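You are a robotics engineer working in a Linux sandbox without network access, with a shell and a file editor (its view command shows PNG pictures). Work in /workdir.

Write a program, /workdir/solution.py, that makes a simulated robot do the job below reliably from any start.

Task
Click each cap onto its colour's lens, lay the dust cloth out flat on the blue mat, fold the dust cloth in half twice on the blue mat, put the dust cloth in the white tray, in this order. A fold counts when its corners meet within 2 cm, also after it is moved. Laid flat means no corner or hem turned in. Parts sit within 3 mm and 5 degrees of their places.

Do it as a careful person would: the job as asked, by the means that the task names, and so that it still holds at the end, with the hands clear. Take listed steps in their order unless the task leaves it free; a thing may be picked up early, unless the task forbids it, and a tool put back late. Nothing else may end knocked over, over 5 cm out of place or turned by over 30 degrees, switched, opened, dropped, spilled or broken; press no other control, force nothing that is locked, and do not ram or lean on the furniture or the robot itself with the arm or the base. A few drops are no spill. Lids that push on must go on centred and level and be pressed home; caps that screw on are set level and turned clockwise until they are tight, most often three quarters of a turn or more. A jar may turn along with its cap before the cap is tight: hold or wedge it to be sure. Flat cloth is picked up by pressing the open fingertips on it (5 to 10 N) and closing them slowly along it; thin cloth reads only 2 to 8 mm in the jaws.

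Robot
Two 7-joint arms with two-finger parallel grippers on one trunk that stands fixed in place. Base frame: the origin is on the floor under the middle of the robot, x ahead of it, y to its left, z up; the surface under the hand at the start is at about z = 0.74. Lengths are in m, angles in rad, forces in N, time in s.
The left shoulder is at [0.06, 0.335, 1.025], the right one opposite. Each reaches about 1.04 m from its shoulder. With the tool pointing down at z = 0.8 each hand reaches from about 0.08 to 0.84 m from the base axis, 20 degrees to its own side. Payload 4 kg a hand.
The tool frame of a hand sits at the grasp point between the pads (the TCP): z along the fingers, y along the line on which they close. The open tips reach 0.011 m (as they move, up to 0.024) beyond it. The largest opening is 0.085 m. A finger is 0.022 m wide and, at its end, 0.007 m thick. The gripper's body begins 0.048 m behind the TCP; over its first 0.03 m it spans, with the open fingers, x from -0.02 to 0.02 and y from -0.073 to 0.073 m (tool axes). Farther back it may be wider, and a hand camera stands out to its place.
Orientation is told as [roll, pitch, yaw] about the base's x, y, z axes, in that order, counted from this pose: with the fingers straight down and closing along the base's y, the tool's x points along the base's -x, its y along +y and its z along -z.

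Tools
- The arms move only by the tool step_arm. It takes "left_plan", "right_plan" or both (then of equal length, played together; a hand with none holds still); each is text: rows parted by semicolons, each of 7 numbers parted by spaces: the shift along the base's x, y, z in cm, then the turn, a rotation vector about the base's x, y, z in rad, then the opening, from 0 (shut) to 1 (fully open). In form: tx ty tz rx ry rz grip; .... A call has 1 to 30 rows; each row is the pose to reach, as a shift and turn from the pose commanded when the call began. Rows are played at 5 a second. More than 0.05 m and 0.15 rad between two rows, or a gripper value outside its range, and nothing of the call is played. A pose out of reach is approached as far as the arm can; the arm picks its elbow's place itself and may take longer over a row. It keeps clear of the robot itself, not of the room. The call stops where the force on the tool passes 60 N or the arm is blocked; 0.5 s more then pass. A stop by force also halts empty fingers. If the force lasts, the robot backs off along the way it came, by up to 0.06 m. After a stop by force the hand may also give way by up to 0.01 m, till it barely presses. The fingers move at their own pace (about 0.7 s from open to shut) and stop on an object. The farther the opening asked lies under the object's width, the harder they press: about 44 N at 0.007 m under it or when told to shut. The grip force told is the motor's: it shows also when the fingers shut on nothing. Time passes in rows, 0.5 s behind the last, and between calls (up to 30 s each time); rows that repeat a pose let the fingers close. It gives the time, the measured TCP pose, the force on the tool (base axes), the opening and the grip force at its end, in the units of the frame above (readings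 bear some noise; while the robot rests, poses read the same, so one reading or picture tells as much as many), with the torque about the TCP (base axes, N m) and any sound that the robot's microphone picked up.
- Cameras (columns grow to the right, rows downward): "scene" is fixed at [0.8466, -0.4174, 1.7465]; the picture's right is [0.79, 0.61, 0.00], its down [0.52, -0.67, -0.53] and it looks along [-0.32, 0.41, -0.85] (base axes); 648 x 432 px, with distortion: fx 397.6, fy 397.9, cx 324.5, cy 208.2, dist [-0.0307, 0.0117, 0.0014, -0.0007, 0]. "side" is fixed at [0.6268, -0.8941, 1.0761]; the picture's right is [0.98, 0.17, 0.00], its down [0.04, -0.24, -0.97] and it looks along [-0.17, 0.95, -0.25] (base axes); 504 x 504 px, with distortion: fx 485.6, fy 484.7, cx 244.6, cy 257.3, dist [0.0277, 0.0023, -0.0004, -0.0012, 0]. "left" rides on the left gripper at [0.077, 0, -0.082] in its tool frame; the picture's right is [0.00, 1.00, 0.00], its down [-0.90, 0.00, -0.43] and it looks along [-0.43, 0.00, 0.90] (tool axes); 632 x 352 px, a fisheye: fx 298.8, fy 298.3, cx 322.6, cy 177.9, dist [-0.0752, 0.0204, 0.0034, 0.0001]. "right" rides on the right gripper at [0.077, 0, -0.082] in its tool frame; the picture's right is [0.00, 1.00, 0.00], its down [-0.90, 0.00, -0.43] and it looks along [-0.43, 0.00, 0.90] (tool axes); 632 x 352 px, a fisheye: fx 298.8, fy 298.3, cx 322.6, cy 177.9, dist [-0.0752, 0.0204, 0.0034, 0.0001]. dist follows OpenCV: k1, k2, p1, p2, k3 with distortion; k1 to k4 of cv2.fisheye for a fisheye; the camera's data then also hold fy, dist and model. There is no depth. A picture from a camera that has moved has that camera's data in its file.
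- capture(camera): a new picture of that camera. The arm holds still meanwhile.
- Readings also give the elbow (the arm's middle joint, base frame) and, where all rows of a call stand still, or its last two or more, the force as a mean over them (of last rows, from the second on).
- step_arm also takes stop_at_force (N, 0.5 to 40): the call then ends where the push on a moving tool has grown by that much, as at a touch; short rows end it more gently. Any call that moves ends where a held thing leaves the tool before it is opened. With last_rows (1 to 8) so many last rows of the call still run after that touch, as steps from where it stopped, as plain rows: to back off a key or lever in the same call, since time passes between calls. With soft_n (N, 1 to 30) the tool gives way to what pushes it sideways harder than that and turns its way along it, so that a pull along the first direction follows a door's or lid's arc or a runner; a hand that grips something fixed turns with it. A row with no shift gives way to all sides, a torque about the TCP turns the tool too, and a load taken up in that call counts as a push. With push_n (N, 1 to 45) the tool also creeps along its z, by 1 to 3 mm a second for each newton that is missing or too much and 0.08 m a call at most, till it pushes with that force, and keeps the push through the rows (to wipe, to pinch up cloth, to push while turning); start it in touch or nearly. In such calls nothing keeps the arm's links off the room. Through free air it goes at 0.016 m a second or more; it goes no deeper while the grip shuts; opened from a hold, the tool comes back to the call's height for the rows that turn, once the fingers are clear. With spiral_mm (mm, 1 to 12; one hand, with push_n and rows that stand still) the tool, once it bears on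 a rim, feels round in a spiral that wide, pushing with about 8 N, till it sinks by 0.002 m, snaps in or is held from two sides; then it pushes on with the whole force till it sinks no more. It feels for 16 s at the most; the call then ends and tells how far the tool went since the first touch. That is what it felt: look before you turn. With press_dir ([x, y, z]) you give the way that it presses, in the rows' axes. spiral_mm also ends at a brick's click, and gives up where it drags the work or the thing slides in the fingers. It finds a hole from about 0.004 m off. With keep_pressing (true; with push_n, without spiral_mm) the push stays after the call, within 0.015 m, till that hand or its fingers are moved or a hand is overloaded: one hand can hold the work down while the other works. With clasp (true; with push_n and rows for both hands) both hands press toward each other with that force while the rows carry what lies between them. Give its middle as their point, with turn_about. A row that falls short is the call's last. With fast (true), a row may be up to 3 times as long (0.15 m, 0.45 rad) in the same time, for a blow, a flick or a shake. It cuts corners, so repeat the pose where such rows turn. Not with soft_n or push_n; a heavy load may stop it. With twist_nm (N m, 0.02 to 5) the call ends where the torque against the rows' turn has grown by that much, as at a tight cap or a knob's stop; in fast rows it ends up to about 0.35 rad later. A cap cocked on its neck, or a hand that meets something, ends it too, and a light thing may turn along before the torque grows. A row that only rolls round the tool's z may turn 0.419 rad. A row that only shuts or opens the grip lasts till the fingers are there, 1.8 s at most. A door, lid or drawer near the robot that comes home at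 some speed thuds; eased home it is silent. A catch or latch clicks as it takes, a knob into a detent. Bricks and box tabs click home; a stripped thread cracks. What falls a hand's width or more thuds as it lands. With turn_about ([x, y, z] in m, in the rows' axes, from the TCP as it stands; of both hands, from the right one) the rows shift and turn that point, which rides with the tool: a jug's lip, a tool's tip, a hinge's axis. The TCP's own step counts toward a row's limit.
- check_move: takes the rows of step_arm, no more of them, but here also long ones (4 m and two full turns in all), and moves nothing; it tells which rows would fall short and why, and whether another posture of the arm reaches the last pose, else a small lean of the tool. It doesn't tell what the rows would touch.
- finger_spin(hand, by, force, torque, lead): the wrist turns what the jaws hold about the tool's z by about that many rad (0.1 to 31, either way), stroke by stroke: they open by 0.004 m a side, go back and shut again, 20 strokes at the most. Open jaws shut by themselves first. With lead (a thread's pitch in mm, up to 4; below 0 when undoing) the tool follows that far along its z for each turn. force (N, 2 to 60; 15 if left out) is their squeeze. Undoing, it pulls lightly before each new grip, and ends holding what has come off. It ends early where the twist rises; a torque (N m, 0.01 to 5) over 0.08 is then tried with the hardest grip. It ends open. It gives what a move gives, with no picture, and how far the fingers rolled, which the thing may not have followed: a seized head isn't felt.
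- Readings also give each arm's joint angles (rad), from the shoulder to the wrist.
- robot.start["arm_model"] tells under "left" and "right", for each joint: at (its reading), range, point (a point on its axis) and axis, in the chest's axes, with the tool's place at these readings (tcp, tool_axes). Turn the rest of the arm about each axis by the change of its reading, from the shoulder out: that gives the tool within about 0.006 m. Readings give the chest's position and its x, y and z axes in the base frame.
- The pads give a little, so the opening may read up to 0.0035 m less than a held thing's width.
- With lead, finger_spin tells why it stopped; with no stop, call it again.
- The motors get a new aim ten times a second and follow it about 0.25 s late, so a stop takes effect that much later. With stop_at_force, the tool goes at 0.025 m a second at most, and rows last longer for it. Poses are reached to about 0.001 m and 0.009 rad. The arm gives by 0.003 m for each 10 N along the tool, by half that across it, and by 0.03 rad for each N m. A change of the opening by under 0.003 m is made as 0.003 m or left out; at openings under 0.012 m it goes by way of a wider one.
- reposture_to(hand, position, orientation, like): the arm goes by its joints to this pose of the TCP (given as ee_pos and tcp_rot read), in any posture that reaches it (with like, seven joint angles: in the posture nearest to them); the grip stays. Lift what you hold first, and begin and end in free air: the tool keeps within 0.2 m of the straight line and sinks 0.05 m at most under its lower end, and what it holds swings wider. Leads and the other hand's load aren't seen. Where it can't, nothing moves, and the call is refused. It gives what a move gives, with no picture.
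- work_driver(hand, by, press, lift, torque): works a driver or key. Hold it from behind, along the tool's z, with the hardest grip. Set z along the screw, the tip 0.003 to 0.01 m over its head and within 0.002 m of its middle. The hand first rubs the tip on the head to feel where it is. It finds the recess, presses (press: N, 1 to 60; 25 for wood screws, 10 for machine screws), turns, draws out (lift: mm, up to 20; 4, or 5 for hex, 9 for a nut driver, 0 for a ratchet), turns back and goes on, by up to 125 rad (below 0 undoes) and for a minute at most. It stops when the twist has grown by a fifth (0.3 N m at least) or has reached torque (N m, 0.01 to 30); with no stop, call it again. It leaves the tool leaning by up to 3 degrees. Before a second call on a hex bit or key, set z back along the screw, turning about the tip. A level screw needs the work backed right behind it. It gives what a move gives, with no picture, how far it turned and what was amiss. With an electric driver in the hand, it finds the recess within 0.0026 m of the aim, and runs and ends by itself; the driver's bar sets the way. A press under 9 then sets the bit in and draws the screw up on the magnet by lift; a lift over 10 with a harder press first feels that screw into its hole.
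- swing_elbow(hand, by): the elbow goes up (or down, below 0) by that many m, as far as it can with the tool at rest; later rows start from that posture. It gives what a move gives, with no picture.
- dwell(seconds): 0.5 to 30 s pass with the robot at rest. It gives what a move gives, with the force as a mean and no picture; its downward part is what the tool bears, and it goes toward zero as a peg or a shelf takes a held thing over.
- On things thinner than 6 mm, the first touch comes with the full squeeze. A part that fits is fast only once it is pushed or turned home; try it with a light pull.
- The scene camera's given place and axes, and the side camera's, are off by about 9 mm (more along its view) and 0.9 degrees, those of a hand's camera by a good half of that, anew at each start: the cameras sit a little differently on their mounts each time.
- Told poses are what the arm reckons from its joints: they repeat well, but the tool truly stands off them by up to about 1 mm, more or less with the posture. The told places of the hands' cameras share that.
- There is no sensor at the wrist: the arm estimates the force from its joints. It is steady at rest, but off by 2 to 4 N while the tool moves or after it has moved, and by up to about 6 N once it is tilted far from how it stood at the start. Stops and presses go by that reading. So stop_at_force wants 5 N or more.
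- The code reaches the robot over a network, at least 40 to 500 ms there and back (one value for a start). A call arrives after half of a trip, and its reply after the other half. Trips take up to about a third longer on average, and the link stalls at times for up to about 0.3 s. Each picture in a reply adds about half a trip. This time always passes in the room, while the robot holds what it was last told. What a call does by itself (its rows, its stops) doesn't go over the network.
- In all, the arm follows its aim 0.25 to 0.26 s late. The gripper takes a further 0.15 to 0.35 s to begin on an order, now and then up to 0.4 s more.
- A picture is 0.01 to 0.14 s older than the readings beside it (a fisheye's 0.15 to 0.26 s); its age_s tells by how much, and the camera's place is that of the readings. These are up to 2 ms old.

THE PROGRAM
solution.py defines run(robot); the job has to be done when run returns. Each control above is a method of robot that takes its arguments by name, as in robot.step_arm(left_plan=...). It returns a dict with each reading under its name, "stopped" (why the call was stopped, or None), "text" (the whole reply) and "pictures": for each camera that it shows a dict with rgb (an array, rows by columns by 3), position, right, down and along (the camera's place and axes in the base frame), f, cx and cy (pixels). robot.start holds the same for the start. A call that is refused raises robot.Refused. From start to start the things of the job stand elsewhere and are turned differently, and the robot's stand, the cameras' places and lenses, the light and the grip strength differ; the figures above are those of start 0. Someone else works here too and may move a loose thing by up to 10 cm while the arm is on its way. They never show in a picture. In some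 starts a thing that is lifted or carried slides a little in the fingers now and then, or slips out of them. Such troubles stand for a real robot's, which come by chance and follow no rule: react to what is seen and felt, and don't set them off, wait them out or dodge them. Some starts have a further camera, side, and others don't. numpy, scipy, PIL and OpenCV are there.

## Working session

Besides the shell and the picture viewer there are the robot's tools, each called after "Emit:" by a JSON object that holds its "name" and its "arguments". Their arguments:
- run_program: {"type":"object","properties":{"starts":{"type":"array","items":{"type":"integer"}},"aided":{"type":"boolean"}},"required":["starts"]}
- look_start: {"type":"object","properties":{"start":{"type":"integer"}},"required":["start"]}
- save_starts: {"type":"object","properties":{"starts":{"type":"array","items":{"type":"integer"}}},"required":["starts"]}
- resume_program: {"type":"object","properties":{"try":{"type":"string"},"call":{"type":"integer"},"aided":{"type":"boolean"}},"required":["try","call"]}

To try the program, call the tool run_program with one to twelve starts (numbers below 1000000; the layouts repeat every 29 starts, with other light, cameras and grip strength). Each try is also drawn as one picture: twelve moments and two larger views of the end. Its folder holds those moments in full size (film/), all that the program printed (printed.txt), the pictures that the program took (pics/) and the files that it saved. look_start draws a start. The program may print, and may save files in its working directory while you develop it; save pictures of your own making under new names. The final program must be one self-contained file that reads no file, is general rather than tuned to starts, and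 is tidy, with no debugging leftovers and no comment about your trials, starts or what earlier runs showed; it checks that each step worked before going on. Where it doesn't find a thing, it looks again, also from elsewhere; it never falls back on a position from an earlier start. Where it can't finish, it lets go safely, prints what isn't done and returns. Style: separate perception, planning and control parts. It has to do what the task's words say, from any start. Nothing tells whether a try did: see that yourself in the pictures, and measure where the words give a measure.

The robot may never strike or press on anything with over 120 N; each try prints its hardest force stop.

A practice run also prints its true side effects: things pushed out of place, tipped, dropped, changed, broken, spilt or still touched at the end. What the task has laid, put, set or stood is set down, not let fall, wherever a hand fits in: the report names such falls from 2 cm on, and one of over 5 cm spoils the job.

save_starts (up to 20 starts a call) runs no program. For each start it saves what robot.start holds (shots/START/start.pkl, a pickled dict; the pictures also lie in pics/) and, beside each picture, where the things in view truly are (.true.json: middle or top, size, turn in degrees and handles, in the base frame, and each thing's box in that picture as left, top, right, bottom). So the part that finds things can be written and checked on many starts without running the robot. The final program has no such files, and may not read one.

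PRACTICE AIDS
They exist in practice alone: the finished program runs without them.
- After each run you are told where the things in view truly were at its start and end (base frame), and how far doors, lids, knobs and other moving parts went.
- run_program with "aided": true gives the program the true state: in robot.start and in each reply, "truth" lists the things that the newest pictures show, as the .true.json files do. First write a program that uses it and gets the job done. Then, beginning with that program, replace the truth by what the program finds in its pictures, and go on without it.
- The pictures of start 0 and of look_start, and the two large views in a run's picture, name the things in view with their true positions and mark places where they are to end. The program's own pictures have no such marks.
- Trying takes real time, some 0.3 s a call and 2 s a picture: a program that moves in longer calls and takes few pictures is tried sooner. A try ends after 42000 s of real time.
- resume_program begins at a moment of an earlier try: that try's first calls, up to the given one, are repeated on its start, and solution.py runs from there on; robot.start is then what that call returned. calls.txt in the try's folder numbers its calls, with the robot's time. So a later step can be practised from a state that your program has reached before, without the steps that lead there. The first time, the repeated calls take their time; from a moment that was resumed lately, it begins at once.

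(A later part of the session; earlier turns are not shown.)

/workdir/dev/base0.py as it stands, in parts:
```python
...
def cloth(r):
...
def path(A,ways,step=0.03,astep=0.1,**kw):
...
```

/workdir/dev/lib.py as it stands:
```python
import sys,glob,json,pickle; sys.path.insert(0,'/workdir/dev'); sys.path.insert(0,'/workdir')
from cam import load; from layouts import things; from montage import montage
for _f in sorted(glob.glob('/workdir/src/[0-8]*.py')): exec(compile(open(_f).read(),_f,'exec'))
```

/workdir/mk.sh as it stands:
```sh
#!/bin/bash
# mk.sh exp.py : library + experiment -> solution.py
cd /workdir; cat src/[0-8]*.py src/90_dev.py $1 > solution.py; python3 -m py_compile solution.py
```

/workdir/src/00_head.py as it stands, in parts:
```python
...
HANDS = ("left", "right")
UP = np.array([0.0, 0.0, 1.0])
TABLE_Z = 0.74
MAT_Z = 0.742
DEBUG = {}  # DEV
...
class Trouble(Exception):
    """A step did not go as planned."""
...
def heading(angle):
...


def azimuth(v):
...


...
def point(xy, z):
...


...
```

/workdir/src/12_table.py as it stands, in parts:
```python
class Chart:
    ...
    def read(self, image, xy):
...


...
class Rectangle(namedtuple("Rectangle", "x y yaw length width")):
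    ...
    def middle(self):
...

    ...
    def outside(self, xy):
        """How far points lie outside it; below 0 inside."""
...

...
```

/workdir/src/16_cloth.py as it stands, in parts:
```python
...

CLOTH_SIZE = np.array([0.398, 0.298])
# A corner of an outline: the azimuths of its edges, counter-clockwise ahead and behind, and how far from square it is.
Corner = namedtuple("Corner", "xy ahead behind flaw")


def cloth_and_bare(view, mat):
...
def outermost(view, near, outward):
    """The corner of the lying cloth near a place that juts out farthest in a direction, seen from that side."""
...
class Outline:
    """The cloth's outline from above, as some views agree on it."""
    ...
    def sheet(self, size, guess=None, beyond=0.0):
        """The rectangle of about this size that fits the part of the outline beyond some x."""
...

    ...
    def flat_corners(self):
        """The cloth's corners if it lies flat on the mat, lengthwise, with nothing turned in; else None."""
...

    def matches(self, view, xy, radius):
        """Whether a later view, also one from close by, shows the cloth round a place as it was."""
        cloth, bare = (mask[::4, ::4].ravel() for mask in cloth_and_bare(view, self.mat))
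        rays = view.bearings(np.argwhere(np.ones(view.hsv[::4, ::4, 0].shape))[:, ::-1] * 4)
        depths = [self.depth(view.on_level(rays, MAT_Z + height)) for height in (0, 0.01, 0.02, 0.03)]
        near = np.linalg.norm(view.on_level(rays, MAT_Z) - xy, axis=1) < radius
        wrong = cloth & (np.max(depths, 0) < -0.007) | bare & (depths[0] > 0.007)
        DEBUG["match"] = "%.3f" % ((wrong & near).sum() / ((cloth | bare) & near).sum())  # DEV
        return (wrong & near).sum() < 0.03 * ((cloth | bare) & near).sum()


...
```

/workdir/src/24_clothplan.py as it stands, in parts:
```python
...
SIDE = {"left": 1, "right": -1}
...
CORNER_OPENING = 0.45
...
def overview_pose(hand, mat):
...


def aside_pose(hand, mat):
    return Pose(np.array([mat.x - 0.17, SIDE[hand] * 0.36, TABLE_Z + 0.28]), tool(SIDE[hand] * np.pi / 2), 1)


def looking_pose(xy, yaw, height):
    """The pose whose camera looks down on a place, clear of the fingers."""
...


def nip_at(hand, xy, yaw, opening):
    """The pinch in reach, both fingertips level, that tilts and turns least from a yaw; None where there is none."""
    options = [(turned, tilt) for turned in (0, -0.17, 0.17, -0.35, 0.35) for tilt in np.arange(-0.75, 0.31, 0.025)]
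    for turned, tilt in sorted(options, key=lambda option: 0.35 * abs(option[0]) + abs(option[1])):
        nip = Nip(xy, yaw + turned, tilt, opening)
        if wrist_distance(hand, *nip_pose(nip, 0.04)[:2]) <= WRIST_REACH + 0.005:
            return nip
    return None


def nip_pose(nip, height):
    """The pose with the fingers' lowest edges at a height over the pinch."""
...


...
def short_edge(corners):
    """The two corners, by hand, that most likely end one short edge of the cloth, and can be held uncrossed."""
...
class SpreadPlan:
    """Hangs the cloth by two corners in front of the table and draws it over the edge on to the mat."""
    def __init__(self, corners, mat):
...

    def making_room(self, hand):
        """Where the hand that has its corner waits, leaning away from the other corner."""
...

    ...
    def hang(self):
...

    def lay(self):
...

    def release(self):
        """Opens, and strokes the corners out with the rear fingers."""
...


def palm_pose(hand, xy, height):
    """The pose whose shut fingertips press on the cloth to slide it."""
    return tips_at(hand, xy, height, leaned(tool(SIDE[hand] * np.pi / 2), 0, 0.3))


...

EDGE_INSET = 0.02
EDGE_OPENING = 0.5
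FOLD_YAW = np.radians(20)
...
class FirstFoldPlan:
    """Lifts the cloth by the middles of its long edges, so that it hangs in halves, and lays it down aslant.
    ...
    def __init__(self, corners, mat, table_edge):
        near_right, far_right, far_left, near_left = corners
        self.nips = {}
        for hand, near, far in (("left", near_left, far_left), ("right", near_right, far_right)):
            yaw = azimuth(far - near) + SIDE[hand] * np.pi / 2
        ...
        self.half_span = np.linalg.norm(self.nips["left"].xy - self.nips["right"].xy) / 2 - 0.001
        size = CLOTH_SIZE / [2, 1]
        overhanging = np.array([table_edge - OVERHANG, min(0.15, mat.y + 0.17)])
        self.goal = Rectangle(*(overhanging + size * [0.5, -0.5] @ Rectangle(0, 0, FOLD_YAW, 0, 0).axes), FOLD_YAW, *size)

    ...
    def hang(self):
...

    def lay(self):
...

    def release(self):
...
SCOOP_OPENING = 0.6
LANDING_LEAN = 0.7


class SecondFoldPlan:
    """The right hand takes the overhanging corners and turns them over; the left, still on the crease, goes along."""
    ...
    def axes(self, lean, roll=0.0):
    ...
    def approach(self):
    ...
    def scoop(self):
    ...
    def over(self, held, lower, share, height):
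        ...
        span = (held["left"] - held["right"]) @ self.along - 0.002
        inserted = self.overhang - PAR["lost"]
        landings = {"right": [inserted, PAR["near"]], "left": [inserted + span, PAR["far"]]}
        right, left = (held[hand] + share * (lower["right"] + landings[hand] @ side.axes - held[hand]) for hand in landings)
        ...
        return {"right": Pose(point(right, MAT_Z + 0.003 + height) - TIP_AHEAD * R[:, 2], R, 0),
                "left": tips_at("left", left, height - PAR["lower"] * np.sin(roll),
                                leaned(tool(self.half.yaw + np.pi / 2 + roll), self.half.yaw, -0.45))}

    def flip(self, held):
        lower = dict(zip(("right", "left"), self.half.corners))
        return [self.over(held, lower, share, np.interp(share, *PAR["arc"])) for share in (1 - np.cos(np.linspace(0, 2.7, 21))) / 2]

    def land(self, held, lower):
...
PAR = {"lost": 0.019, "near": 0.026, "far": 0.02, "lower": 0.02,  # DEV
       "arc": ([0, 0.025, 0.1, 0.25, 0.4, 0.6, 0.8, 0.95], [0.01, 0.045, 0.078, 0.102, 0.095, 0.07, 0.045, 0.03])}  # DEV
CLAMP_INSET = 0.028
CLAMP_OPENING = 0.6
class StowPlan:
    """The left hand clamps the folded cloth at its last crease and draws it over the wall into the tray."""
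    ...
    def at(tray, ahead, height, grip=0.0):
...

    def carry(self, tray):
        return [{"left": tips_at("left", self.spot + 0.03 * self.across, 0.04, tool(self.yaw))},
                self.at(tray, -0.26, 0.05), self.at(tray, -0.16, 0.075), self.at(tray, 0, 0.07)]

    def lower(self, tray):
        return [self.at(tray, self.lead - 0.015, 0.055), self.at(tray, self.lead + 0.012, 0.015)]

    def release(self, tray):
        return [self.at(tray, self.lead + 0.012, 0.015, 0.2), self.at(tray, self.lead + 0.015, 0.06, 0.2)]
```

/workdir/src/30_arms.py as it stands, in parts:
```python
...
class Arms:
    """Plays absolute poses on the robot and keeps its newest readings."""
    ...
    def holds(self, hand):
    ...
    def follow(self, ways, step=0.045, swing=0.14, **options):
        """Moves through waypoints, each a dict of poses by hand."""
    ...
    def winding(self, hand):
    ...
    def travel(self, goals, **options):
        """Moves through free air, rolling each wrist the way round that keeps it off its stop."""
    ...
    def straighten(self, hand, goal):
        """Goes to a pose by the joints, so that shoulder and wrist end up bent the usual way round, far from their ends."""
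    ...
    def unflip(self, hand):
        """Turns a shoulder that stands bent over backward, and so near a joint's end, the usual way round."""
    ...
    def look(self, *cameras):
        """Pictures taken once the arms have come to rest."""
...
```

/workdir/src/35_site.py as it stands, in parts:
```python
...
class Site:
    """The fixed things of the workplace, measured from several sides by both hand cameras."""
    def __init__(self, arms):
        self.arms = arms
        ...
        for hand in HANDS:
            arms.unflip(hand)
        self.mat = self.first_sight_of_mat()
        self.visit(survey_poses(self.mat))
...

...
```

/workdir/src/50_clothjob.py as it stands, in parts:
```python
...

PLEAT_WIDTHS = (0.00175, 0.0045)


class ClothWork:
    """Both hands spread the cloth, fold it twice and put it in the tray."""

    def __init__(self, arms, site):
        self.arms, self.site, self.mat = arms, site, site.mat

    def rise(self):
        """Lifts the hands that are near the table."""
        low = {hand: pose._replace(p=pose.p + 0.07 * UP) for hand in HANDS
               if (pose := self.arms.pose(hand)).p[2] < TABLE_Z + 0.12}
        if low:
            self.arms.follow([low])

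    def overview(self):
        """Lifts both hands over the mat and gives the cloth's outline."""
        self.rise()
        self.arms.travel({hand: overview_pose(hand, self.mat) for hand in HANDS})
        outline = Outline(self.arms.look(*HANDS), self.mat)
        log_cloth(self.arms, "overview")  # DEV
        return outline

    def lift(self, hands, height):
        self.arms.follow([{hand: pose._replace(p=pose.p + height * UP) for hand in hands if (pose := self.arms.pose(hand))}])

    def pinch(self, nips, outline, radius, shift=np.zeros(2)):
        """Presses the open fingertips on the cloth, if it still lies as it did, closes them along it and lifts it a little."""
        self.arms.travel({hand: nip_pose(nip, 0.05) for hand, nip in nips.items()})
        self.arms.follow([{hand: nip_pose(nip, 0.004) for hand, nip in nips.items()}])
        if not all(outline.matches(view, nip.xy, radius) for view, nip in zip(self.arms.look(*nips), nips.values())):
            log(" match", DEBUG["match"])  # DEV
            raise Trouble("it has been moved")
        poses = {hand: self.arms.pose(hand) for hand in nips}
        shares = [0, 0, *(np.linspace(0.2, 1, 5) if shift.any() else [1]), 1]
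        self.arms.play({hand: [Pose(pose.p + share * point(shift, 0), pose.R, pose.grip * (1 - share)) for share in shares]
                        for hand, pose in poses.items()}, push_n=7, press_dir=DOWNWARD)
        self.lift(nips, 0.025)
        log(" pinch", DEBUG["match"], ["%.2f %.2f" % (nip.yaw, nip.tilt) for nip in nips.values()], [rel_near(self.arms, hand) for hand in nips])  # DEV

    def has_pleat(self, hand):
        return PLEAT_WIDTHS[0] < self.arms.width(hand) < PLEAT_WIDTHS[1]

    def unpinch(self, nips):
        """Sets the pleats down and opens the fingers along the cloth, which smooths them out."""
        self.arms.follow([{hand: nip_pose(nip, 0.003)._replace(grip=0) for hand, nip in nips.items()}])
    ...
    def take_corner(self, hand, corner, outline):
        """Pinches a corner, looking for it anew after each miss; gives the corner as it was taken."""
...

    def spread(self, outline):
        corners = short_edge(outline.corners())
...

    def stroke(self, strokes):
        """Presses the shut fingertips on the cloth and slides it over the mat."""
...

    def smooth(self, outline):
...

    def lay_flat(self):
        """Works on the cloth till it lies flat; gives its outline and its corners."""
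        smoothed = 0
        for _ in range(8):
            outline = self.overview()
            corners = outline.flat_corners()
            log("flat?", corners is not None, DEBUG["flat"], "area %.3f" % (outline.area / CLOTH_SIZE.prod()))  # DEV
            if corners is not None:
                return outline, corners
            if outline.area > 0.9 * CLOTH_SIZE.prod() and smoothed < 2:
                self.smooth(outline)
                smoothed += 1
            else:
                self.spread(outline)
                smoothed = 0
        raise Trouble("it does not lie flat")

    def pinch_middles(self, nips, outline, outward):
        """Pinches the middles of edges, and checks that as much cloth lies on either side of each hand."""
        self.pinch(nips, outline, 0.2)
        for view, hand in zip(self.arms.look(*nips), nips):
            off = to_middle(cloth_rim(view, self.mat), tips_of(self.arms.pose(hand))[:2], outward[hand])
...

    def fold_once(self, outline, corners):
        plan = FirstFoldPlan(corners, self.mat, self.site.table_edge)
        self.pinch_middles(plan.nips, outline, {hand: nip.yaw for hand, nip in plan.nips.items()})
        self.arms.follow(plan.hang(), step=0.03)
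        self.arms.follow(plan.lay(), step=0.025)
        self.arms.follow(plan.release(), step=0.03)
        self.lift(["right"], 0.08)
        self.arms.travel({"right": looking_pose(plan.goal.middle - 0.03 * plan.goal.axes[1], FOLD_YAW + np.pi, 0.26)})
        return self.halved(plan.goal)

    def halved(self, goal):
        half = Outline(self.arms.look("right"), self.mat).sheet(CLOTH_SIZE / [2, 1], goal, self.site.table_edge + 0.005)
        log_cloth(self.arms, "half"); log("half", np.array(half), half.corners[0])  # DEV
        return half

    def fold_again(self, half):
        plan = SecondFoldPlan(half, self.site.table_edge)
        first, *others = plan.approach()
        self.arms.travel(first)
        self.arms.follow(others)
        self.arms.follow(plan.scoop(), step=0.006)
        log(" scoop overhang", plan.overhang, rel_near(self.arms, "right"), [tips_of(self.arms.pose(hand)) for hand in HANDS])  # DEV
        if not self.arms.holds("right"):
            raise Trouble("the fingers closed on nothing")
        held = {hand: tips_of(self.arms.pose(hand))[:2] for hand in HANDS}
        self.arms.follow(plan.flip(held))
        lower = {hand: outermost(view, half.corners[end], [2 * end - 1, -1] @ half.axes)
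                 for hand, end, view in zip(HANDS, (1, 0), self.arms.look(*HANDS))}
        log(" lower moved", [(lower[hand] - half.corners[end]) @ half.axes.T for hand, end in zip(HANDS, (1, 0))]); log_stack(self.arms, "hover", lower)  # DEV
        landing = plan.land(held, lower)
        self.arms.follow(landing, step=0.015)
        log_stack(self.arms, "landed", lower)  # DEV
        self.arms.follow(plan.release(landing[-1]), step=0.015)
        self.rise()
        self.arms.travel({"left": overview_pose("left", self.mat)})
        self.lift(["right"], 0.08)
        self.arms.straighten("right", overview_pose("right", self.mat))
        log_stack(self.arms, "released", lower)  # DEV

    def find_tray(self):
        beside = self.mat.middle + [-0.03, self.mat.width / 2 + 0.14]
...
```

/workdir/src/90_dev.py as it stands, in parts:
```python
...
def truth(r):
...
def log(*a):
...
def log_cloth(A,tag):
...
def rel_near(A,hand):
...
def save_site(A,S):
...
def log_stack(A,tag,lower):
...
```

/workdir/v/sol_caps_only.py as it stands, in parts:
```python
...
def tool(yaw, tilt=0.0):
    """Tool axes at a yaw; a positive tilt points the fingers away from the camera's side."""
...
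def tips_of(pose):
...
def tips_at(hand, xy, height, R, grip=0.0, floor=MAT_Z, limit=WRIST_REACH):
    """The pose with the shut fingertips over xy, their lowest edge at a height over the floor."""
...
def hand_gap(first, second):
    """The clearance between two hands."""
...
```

```bash
cd /workdir; cp -r src src_bak_071; python3 - <<'E'
s=open('src/24_clothplan.py').read()
# inline the flip's figures
a=s.index('PAR = {'); b=s.index('CLAMP_INSET = 0.028')
s=s[:a]+s[b:]
s=s.replace('self.overhang - PAR["lost"]','self.overhang - SCOOP_LOSS').replace('PAR["near"]','0.026').replace('PAR["far"]','EDGE_INSET')
s=s.replace('PAR["lower"]','0.02').replace('*PAR["arc"]','*FLIP_ARC')
s=s.replace('LANDING_LEAN = 0.7\n','''SCOOP_LOSS = 0.019
LANDING_LEAN = 0.7
# Shares of the way across, and the hands' heights there: low enough not to peel the cloth past its middle.
FLIP_ARC = ([0, 0.025, 0.1, 0.25, 0.4, 0.6, 0.8, 0.95], [0.01, 0.045, 0.078, 0.102, 0.095, 0.07, 0.045, 0.03])
''')
s=s.replace('''def nip_at(hand''','''def tray_poses(mat):
    """For each hand, a pose from which its camera sees the table to the left of the mat."""
    beside = mat.middle + [-0.03, mat.width / 2 + 0.14]
    return {"left": looking_pose(beside, np.pi / 2, 0.3),
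            "right": tips_at("right", beside - [0.08, 0.27], 0.27, tool(-np.pi / 2, 0.1), 1)}


def nip_at(hand''')
s=s.replace('''def palm_pose(hand''','''def loose_end(outline, mat, toward):
    """A hand, and its pinch on the part of the cloth that juts out farthest toward an azimuth."""
    inner = outline.chart.xy[outline.depths > min(0.02, 0.7 * outline.depths.max())]
    for xy in inner[np.argsort(-inner @ heading(toward))][::50]:
        hand = "left" if xy[1] > mat.y else "right"
        if xy[0] > mat.x - mat.length / 2 + 0.015 and (nip := nip_at(hand, xy, SIDE[hand] * np.pi / 2, CORNER_OPENING)):
            return hand, nip
    raise Trouble("no part of the cloth is in reach")


def trailing_way(hand, pose, mat):
    """Lets the cloth hang out from one hand, and trails it down across the mat."""
    R = tool(azimuth(-pose.R[:, 0]))
    stops = [(tips_of(pose)[:2] - mat.middle, 0.36), ([-0.05, -0.1 * SIDE[hand]], 0.4), ([0.02, 0.17 * SIDE[hand]], 0.015)]
    return [{hand: tips_at(hand, mat.middle + xy, height, R)} for xy, height in stops]


def palm_pose(hand''')
a=s.index('    def carry(self, tray):'); b=s.index('    def release(self, tray):')
s=s[:a]+'''    def carry(self, tray):
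        """The way to just before the tray's wall; none for a cloth that is there already."""
        ahead = (self.spot - tray.middle) @ tray.axes[1]
        return [{"left": tips_at("left", self.spot + 0.03 * self.across, 0.04, tool(self.yaw))},
                *(self.at(tray, *stop) for stop in ((-0.26, 0.05), (-0.16, 0.075)) if stop[0] > ahead)]

    def lower(self, tray):
        return [self.at(tray, 0, 0.07), self.at(tray, self.lead - 0.015, 0.055), self.at(tray, self.lead + 0.012, 0.015)]

'''+s[b:]
open('src/24_clothplan.py','w').write(s)

s=open('src/16_cloth.py').read()
s=s.replace('''    def matches(self''','''    def fits(self, sheet, size, beyond=0.0):
        """Whether a sheet fitted to the outline has the size that it should, and nothing juts out from it."""
        off = sheet.outside(self.rim[self.rim[:, 0] > beyond])
        DEBUG["fits"] = (np.array(sheet[3:]) - size, np.percentile(off, [2, 10, 50, 90, 98]), len(off))  # DEV
        return np.all(np.abs(sheet[3:] - size) < FOLD_PLAY) and np.percentile(off, 98) < FOLD_PLAY

    def matches(self''')
s=s.replace('CLOTH_SIZE = np.array([0.398, 0.298])\n','CLOTH_SIZE = np.array([0.398, 0.298])\nHALF_SIZE = CLOTH_SIZE / [2, 1]\nQUARTER_SIZE = CLOTH_SIZE / 2 - [0, 0.005]\nFOLD_PLAY = 0.013\n')
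open('src/16_cloth.py','w').write(s)
s=open('src/24_clothplan.py').read()
s=s.replace('''        size = CLOTH_SIZE / [2, 1]
''','').replace('overhanging + size * [0.5, -0.5]','overhanging + HALF_SIZE * [0.5, -0.5]').replace('FOLD_YAW, *size)','FOLD_YAW, *HALF_SIZE)')
open('src/24_clothplan.py','w').write(s)

s=open('src/35_site.py').read()
s=s.replace('''            arms.unflip(hand)
''','''            if arms.reading[hand + "_joint angles"][1] < 0:
                arms.straighten(hand, arms.pose(hand))
''')
open('src/35_site.py','w').write(s)

s=open('src/50_clothjob.py').read()
a=s.index('    def __init__(self, arms, site):'); b=s.index('    def pinch(self')
s=s[:a]+'''    def __init__(self, arms, site):
        self.arms, self.site, self.mat = arms, site, site.mat
        self.tray = None
        self.folds = 0
        self.spreads = 0
        self.shakes = 0

    def finish(self):
        """Goes on from wherever a trouble has left the cloth; tells whether it lies folded in the tray."""
        for _ in range(CLOTH_TRIES):
            try:
                if self.folds < 2:
                    self.fold_again(self.fold_once(*self.lay_flat()))
                self.stow()
                return True
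            except Trouble as trouble:
                print(f"cloth: {trouble}")
                log("TROUBLE", trouble); log_cloth(self.arms, "then")  # DEV
                self.let_go()
        return False

    def lift(self, hands, height):
        self.arms.follow([{hand: pose._replace(p=pose.p + height * UP) for hand in hands if (pose := self.arms.pose(hand))}])

    def rise(self):
        """Lifts the hands that are near the table."""
        low = [hand for hand in HANDS if self.arms.pose(hand).p[2] < TABLE_Z + 0.12]
        if low:
            self.lift(low, 0.07)

    def slip_off(self, hand):
        """Opens a hand and draws it back along its fingers."""
        pose = self.arms.pose(hand)
        pose = pose._replace(grip=max(pose.grip, 0.3))
        back = pose._replace(p=pose.p - 0.045 * pose.R[:, 2])
        self.arms.follow([{hand: pose}, {hand: back}, {hand: back._replace(p=point(back.p, max(back.p[2], TABLE_Z + 0.16)))}])

    def let_go(self):
        """Sets down what the hands hold, and takes them clear."""
        aloft = [hand for hand in HANDS if self.arms.holds(hand) and tips_of(self.arms.pose(hand))[2] > MAT_Z + 0.05]
        for hand in HANDS:
            if hand not in aloft[:1]:
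                self.slip_off(hand)
        for hand in sorted(HANDS, key=lambda hand: -SIDE[hand] * self.arms.pose(hand).p[1]):
            if hand not in aloft[:1]:
                self.arms.straighten(hand, aside_pose(hand, self.mat))
        for hand in aloft[:1]:
            self.trail(hand)

    def trail(self, hand):
        self.arms.follow(trailing_way(hand, self.arms.pose(hand), self.mat), step=0.035)
        self.slip_off(hand)
        self.folds = 0

    def carry(self, ways, step):
        """Moves the held cloth, and checks that the hands still have it."""
        self.arms.follow(ways, step=step)
        if not all(self.arms.holds(hand) for hand in ways[0]):
            raise Trouble("it has left the fingers")

    def look_over(self):
        """Lifts both hands over the mat and takes their pictures."""
        self.rise()
        self.arms.travel({hand: overview_pose(hand, self.mat) for hand in HANDS})
        views = self.arms.look(*HANDS)
        log_cloth(self.arms, "overview")  # DEV
        return views

    def overview(self):
        """The cloth's outline; once it has been on its way to the tray, it is looked for there too."""
        views = self.look_over()
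        return Outline(views + [self.look_at_tray("left")] if self.tray else views, self.mat)

'''+s[b:]
s=s.replace('PLEAT_WIDTHS = (0.00175, 0.0045)\n','PLEAT_WIDTHS = (0.00175, 0.0045)\nCLOTH_TRIES = 12\n')
s=s.replace('''        self.arms.follow([{hand: nip_pose(nip, 0.004) for hand, nip in nips.items()}])
        if not all(outline''','''        self.arms.follow([{hand: nip_pose(nip, 0.004) for hand, nip in nips.items()}], stop_at_force=15)
        if not all(outline''')
a=s.index('    def spread(self, outline):'); b=s.index('    def stroke(self')
s=s[:a]+'''    def spread(self, outline, corners):
        self.spreads += 1
        corners["right"] = self.take_corner("right", corners["right"], outline)
        self.arms.follow([{"right": SpreadPlan(corners, self.mat).making_room("right")}])
        corners["left"] = self.take_corner("left", corners["left"], outline)
        plan = SpreadPlan(corners, self.mat)
        self.carry(plan.hang(), 0.04)
        self.arms.follow(plan.lay(), step=0.025)
        log(" laid", [rel_near(self.arms, hand) for hand in HANDS])  # DEV
        self.arms.follow(plan.release(), step=0.012)

    def shake_out(self, outline):
        """Undoes folds and tangles, each time from another side, so that other corners show."""
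        hand, nip = loose_end(outline, self.mat, -2.0 + 2.4 * self.shakes)
        self.shakes += 1
        self.arms.travel({other: aside_pose(other, self.mat) for other in HANDS if other != hand})
        self.pinch({hand: nip}, outline, 0.05)
        if not self.arms.holds(hand):
            raise Trouble("the fingers closed on nothing")
        self.trail(hand)
        self.spreads = 0

'''+s[b:]
a=s.index('    def lay_flat(self):'); b=s.index('    def pinch_middles(self')
s=s[:a]+'''    def lay_flat(self):
        """Works on the cloth till it lies flat; gives its outline and its corners."""
        smoothed = 0
        for _ in range(8):
            outline = self.overview()
            corners = outline.flat_corners()
            log("flat?", corners is not None, DEBUG["flat"], "area %.3f" % (outline.area / CLOTH_SIZE.prod()))  # DEV
            if corners is not None:
                self.folds = self.spreads = 0
                return outline, corners
            smoothed = smoothed + 1 if outline.area > 0.9 * CLOTH_SIZE.prod() and smoothed < 2 else 0
            if smoothed:
                self.smooth(outline)
            elif self.folds == 0 and self.spreads < 3 and (corners := short_edge(outline.corners())):
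                log("spread", DEBUG["pairs"], [k.xy for k in corners.values()])  # DEV
                self.spread(outline, corners)
            else:
                self.shake_out(outline)
        raise Trouble("it does not lie flat")

'''+s[b:]
a=s.index('    def fold_once(self')
s=s[:a]+'''    def fold_once(self, outline, corners):
        """Leaves the left hand on the crease; gives the rectangle of the halved cloth."""
        plan = FirstFoldPlan(corners, self.mat, self.site.table_edge)
        self.pinch_middles(plan.nips, outline, {hand: nip.yaw for hand, nip in plan.nips.items()})
        self.folds = 1
        self.carry(plan.hang(), 0.03)
        self.carry(plan.lay(), 0.025)
        self.arms.follow(plan.release(), step=0.03)
        self.lift(["right"], 0.08)
        self.arms.travel({"right": looking_pose(plan.goal.middle - 0.03 * plan.goal.axes[1], FOLD_YAW + np.pi, 0.26)})
        return self.halved(plan.goal)

    def halved(self, goal):
        outline, beyond = Outline(self.arms.look("right"), self.mat), self.site.table_edge + 0.005
        half = outline.sheet(HALF_SIZE, goal, beyond)
        log_cloth(self.arms, "half"); log("half", np.array(half), outline.fits(half, HALF_SIZE, beyond), DEBUG["fits"])  # DEV
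        if not outline.fits(half, HALF_SIZE, beyond):
            raise Trouble("the first fold is askew")
        return half

    def fold_again(self, half):
        plan = SecondFoldPlan(half, self.site.table_edge)
        first, *others = plan.approach()
        self.arms.travel(first)
        self.arms.follow(others)
        self.arms.follow(plan.scoop(), step=0.006)
        log(" scoop overhang", plan.overhang, rel_near(self.arms, "right"))  # DEV
        if not self.has_pleat("right"):
            raise Trouble("the fingers did not get both corners")
        held = {hand: tips_of(self.arms.pose(hand))[:2] for hand in HANDS}
        self.carry(plan.flip(held), 0.045)
        lower = {hand: outermost(view, half.corners[end], [2 * end - 1, -1] @ half.axes)
                 for hand, end, view in zip(HANDS, (1, 0), self.arms.look(*HANDS))}
        log(" lower moved", [(lower[hand] - half.corners[end]) @ half.axes.T for hand, end in zip(HANDS, (1, 0))])  # DEV
        landing = plan.land(held, lower)
        self.arms.follow(landing, step=0.015)
        log_stack(self.arms, "landed", lower)  # DEV
        self.arms.follow(plan.release(landing[-1]), step=0.015)
        self.folds = 2
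        self.rise()
        self.arms.travel({"left": overview_pose("left", self.mat)})
        self.lift(["right"], 0.08)
        self.arms.straighten("right", overview_pose("right", self.mat))
        log_stack(self.arms, "released", lower)  # DEV

    def quartered(self, outline):
        """The rectangle of the twice folded cloth."""
        folded = outline.sheet(QUARTER_SIZE)
        log("folded", np.array(folded), "area %.3f" % (4 * outline.area / np.prod(CLOTH_SIZE)), outline.fits(folded, QUARTER_SIZE), DEBUG["fits"])  # DEV
        if not outline.fits(folded, QUARTER_SIZE):
            self.folds = 1
            raise Trouble("the second fold is askew")
        return folded

    def note_tray(self, hand, view, least):
        """Keeps the tray's place if a view confirms at least that share of its outline."""
        tray, confirmed = find_tray(view, self.site.mats[hand])
        log("tray", hand, tray and np.array(tray), confirmed, truth(self.arms.reading).get("white tray", {}).get("top"))  # DEV
        if confirmed >= least:
            self.tray = tray

    def look_at_tray(self, hand):
        self.arms.travel({other: aside_pose(other, self.mat) for other in HANDS if other != hand})
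        self.arms.travel({hand: tray_poses(self.mat)[hand]})
        view = self.arms.look(hand)[0]
        self.note_tray(hand, view, 0.7)
        return view

    def stow(self):
        outline = self.overview()
        plan = StowPlan(self.quartered(outline))
        for hand in HANDS:
            if self.tray is None:
                self.look_at_tray(hand)
        if self.tray is None:
            raise Trouble("the tray is not in sight")
        self.arms.travel({"right": aside_pose("right", self.mat)})
        self.pinch({"left": plan.nip}, outline, 0.15, plan.shift)
        if not self.arms.holds("left"):
            raise Trouble("the fingers missed the crease")
        self.carry(plan.carry(self.tray), 0.03)
        self.note_tray("left", self.arms.look("left")[0], 0.5)
        self.arms.follow(plan.lower(self.tray), step=0.03)
        self.arms.follow(plan.release(self.tray))
        self.rise()
        outline = Outline([self.look_at_tray("left")], self.mat)
        log_cloth(self.arms, "stowed"); log("in tray", self.tray.outside(outline.border).max())  # DEV
        self.quartered(outline)
        if self.tray.outside(outline.border).max() > -0.002:
            raise Trouble("it is not all inside the tray")
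'''
open('src/50_clothjob.py','w').write(s)
E
cat > exp/a2.py <<'E'
def run(robot):
    A=Arms(robot); S=Site(A); save_site(A,S); W=ClothWork(A,S)
    log('DONE',W.finish())
E
./mk.sh exp/a2.py; python3 - <<'E'
import sys; sys.path.insert(0,'dev')
from lib import *
for y in(-0.11,0.09):
    mat=Rectangle(0.675,y,0,0.46,0.5); P=tray_poses(mat); print(P['right'].p,P['right'].R[:,2], hand_gap(P['right'],aside_pose('left',mat)))
    for h in HANDS:
        for w in trailing_way(h,tips_at(h,[0.55,y],0.03,tool(SIDE[h]*np.pi/2)),mat): print(h,w[h].p.round(2),w[h].R[:,2].round(2),round(hand_gap(w[h],aside_pose('left' if h=='right' else 'right',mat)),3),round(winding(h,w[h]),1))
E
```

```text
[0.565      0.012396   1.03697827] [ 2.21674716e-17 -9.98334166e-02 -9.95004165e-01] 0.13080272651079664
left [ 0.55 -0.11  1.13] [ 0.15 -0.14 -0.98] 0.09 4.0
left [ 0.62 -0.2   1.17] [ 0.4  -0.39 -0.83] 0.061 3.9
left [0.7  0.06 0.78] [ 0.  0. -1.] 0.304 4.3
right [ 0.55 -0.11  1.13] [ 0.  0. -1.] 0.273 2.0
right [ 0.62 -0.01  1.17] [ 0.22  0.13 -0.97] 0.221 2.1
right [ 0.7  -0.28  0.78] [ 0.  0. -1.] 0.504 1.7
[0.55924553 0.20607932 1.03842439] [ 0.23976955  0.16336155 -0.95698671] -0.008476343050935392
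left [0.55 0.09 1.13] [ 0.  0. -1.] 0.255 4.2
left [ 0.62 -0.01  1.17] [ 0.24 -0.15 -0.96] 0.205 4.2
left [0.7  0.26 0.78] [ 0.  0. -1.] 0.486 4.6
right [0.55 0.09 1.13] [ 0.13  0.11 -0.99] 0.104 2.3
right [0.62 0.18 1.17] [ 0.39  0.36 -0.85] 0.075 2.3
right [ 0.7  -0.08  0.78] [ 0.  0. -1.] 0.322 2.0
```

```bash
cd /workdir; sed -i 's/mat.x - 0.17, SIDE\[hand\] \* 0.36, TABLE_Z + 0.28/mat.x - 0.2, SIDE[hand] * 0.45, TABLE_Z + 0.28/' src/24_clothplan.py; cat > exp/a2.py <<'E'
CLOTH_TRIES=3
def run(robot):
    A=Arms(robot); S=Site(A); save_site(A,S); W=ClothWork(A,S)
    log('DONE',W.finish())
E
./mk.sh exp/a2.py
```

```text
(no output)
```

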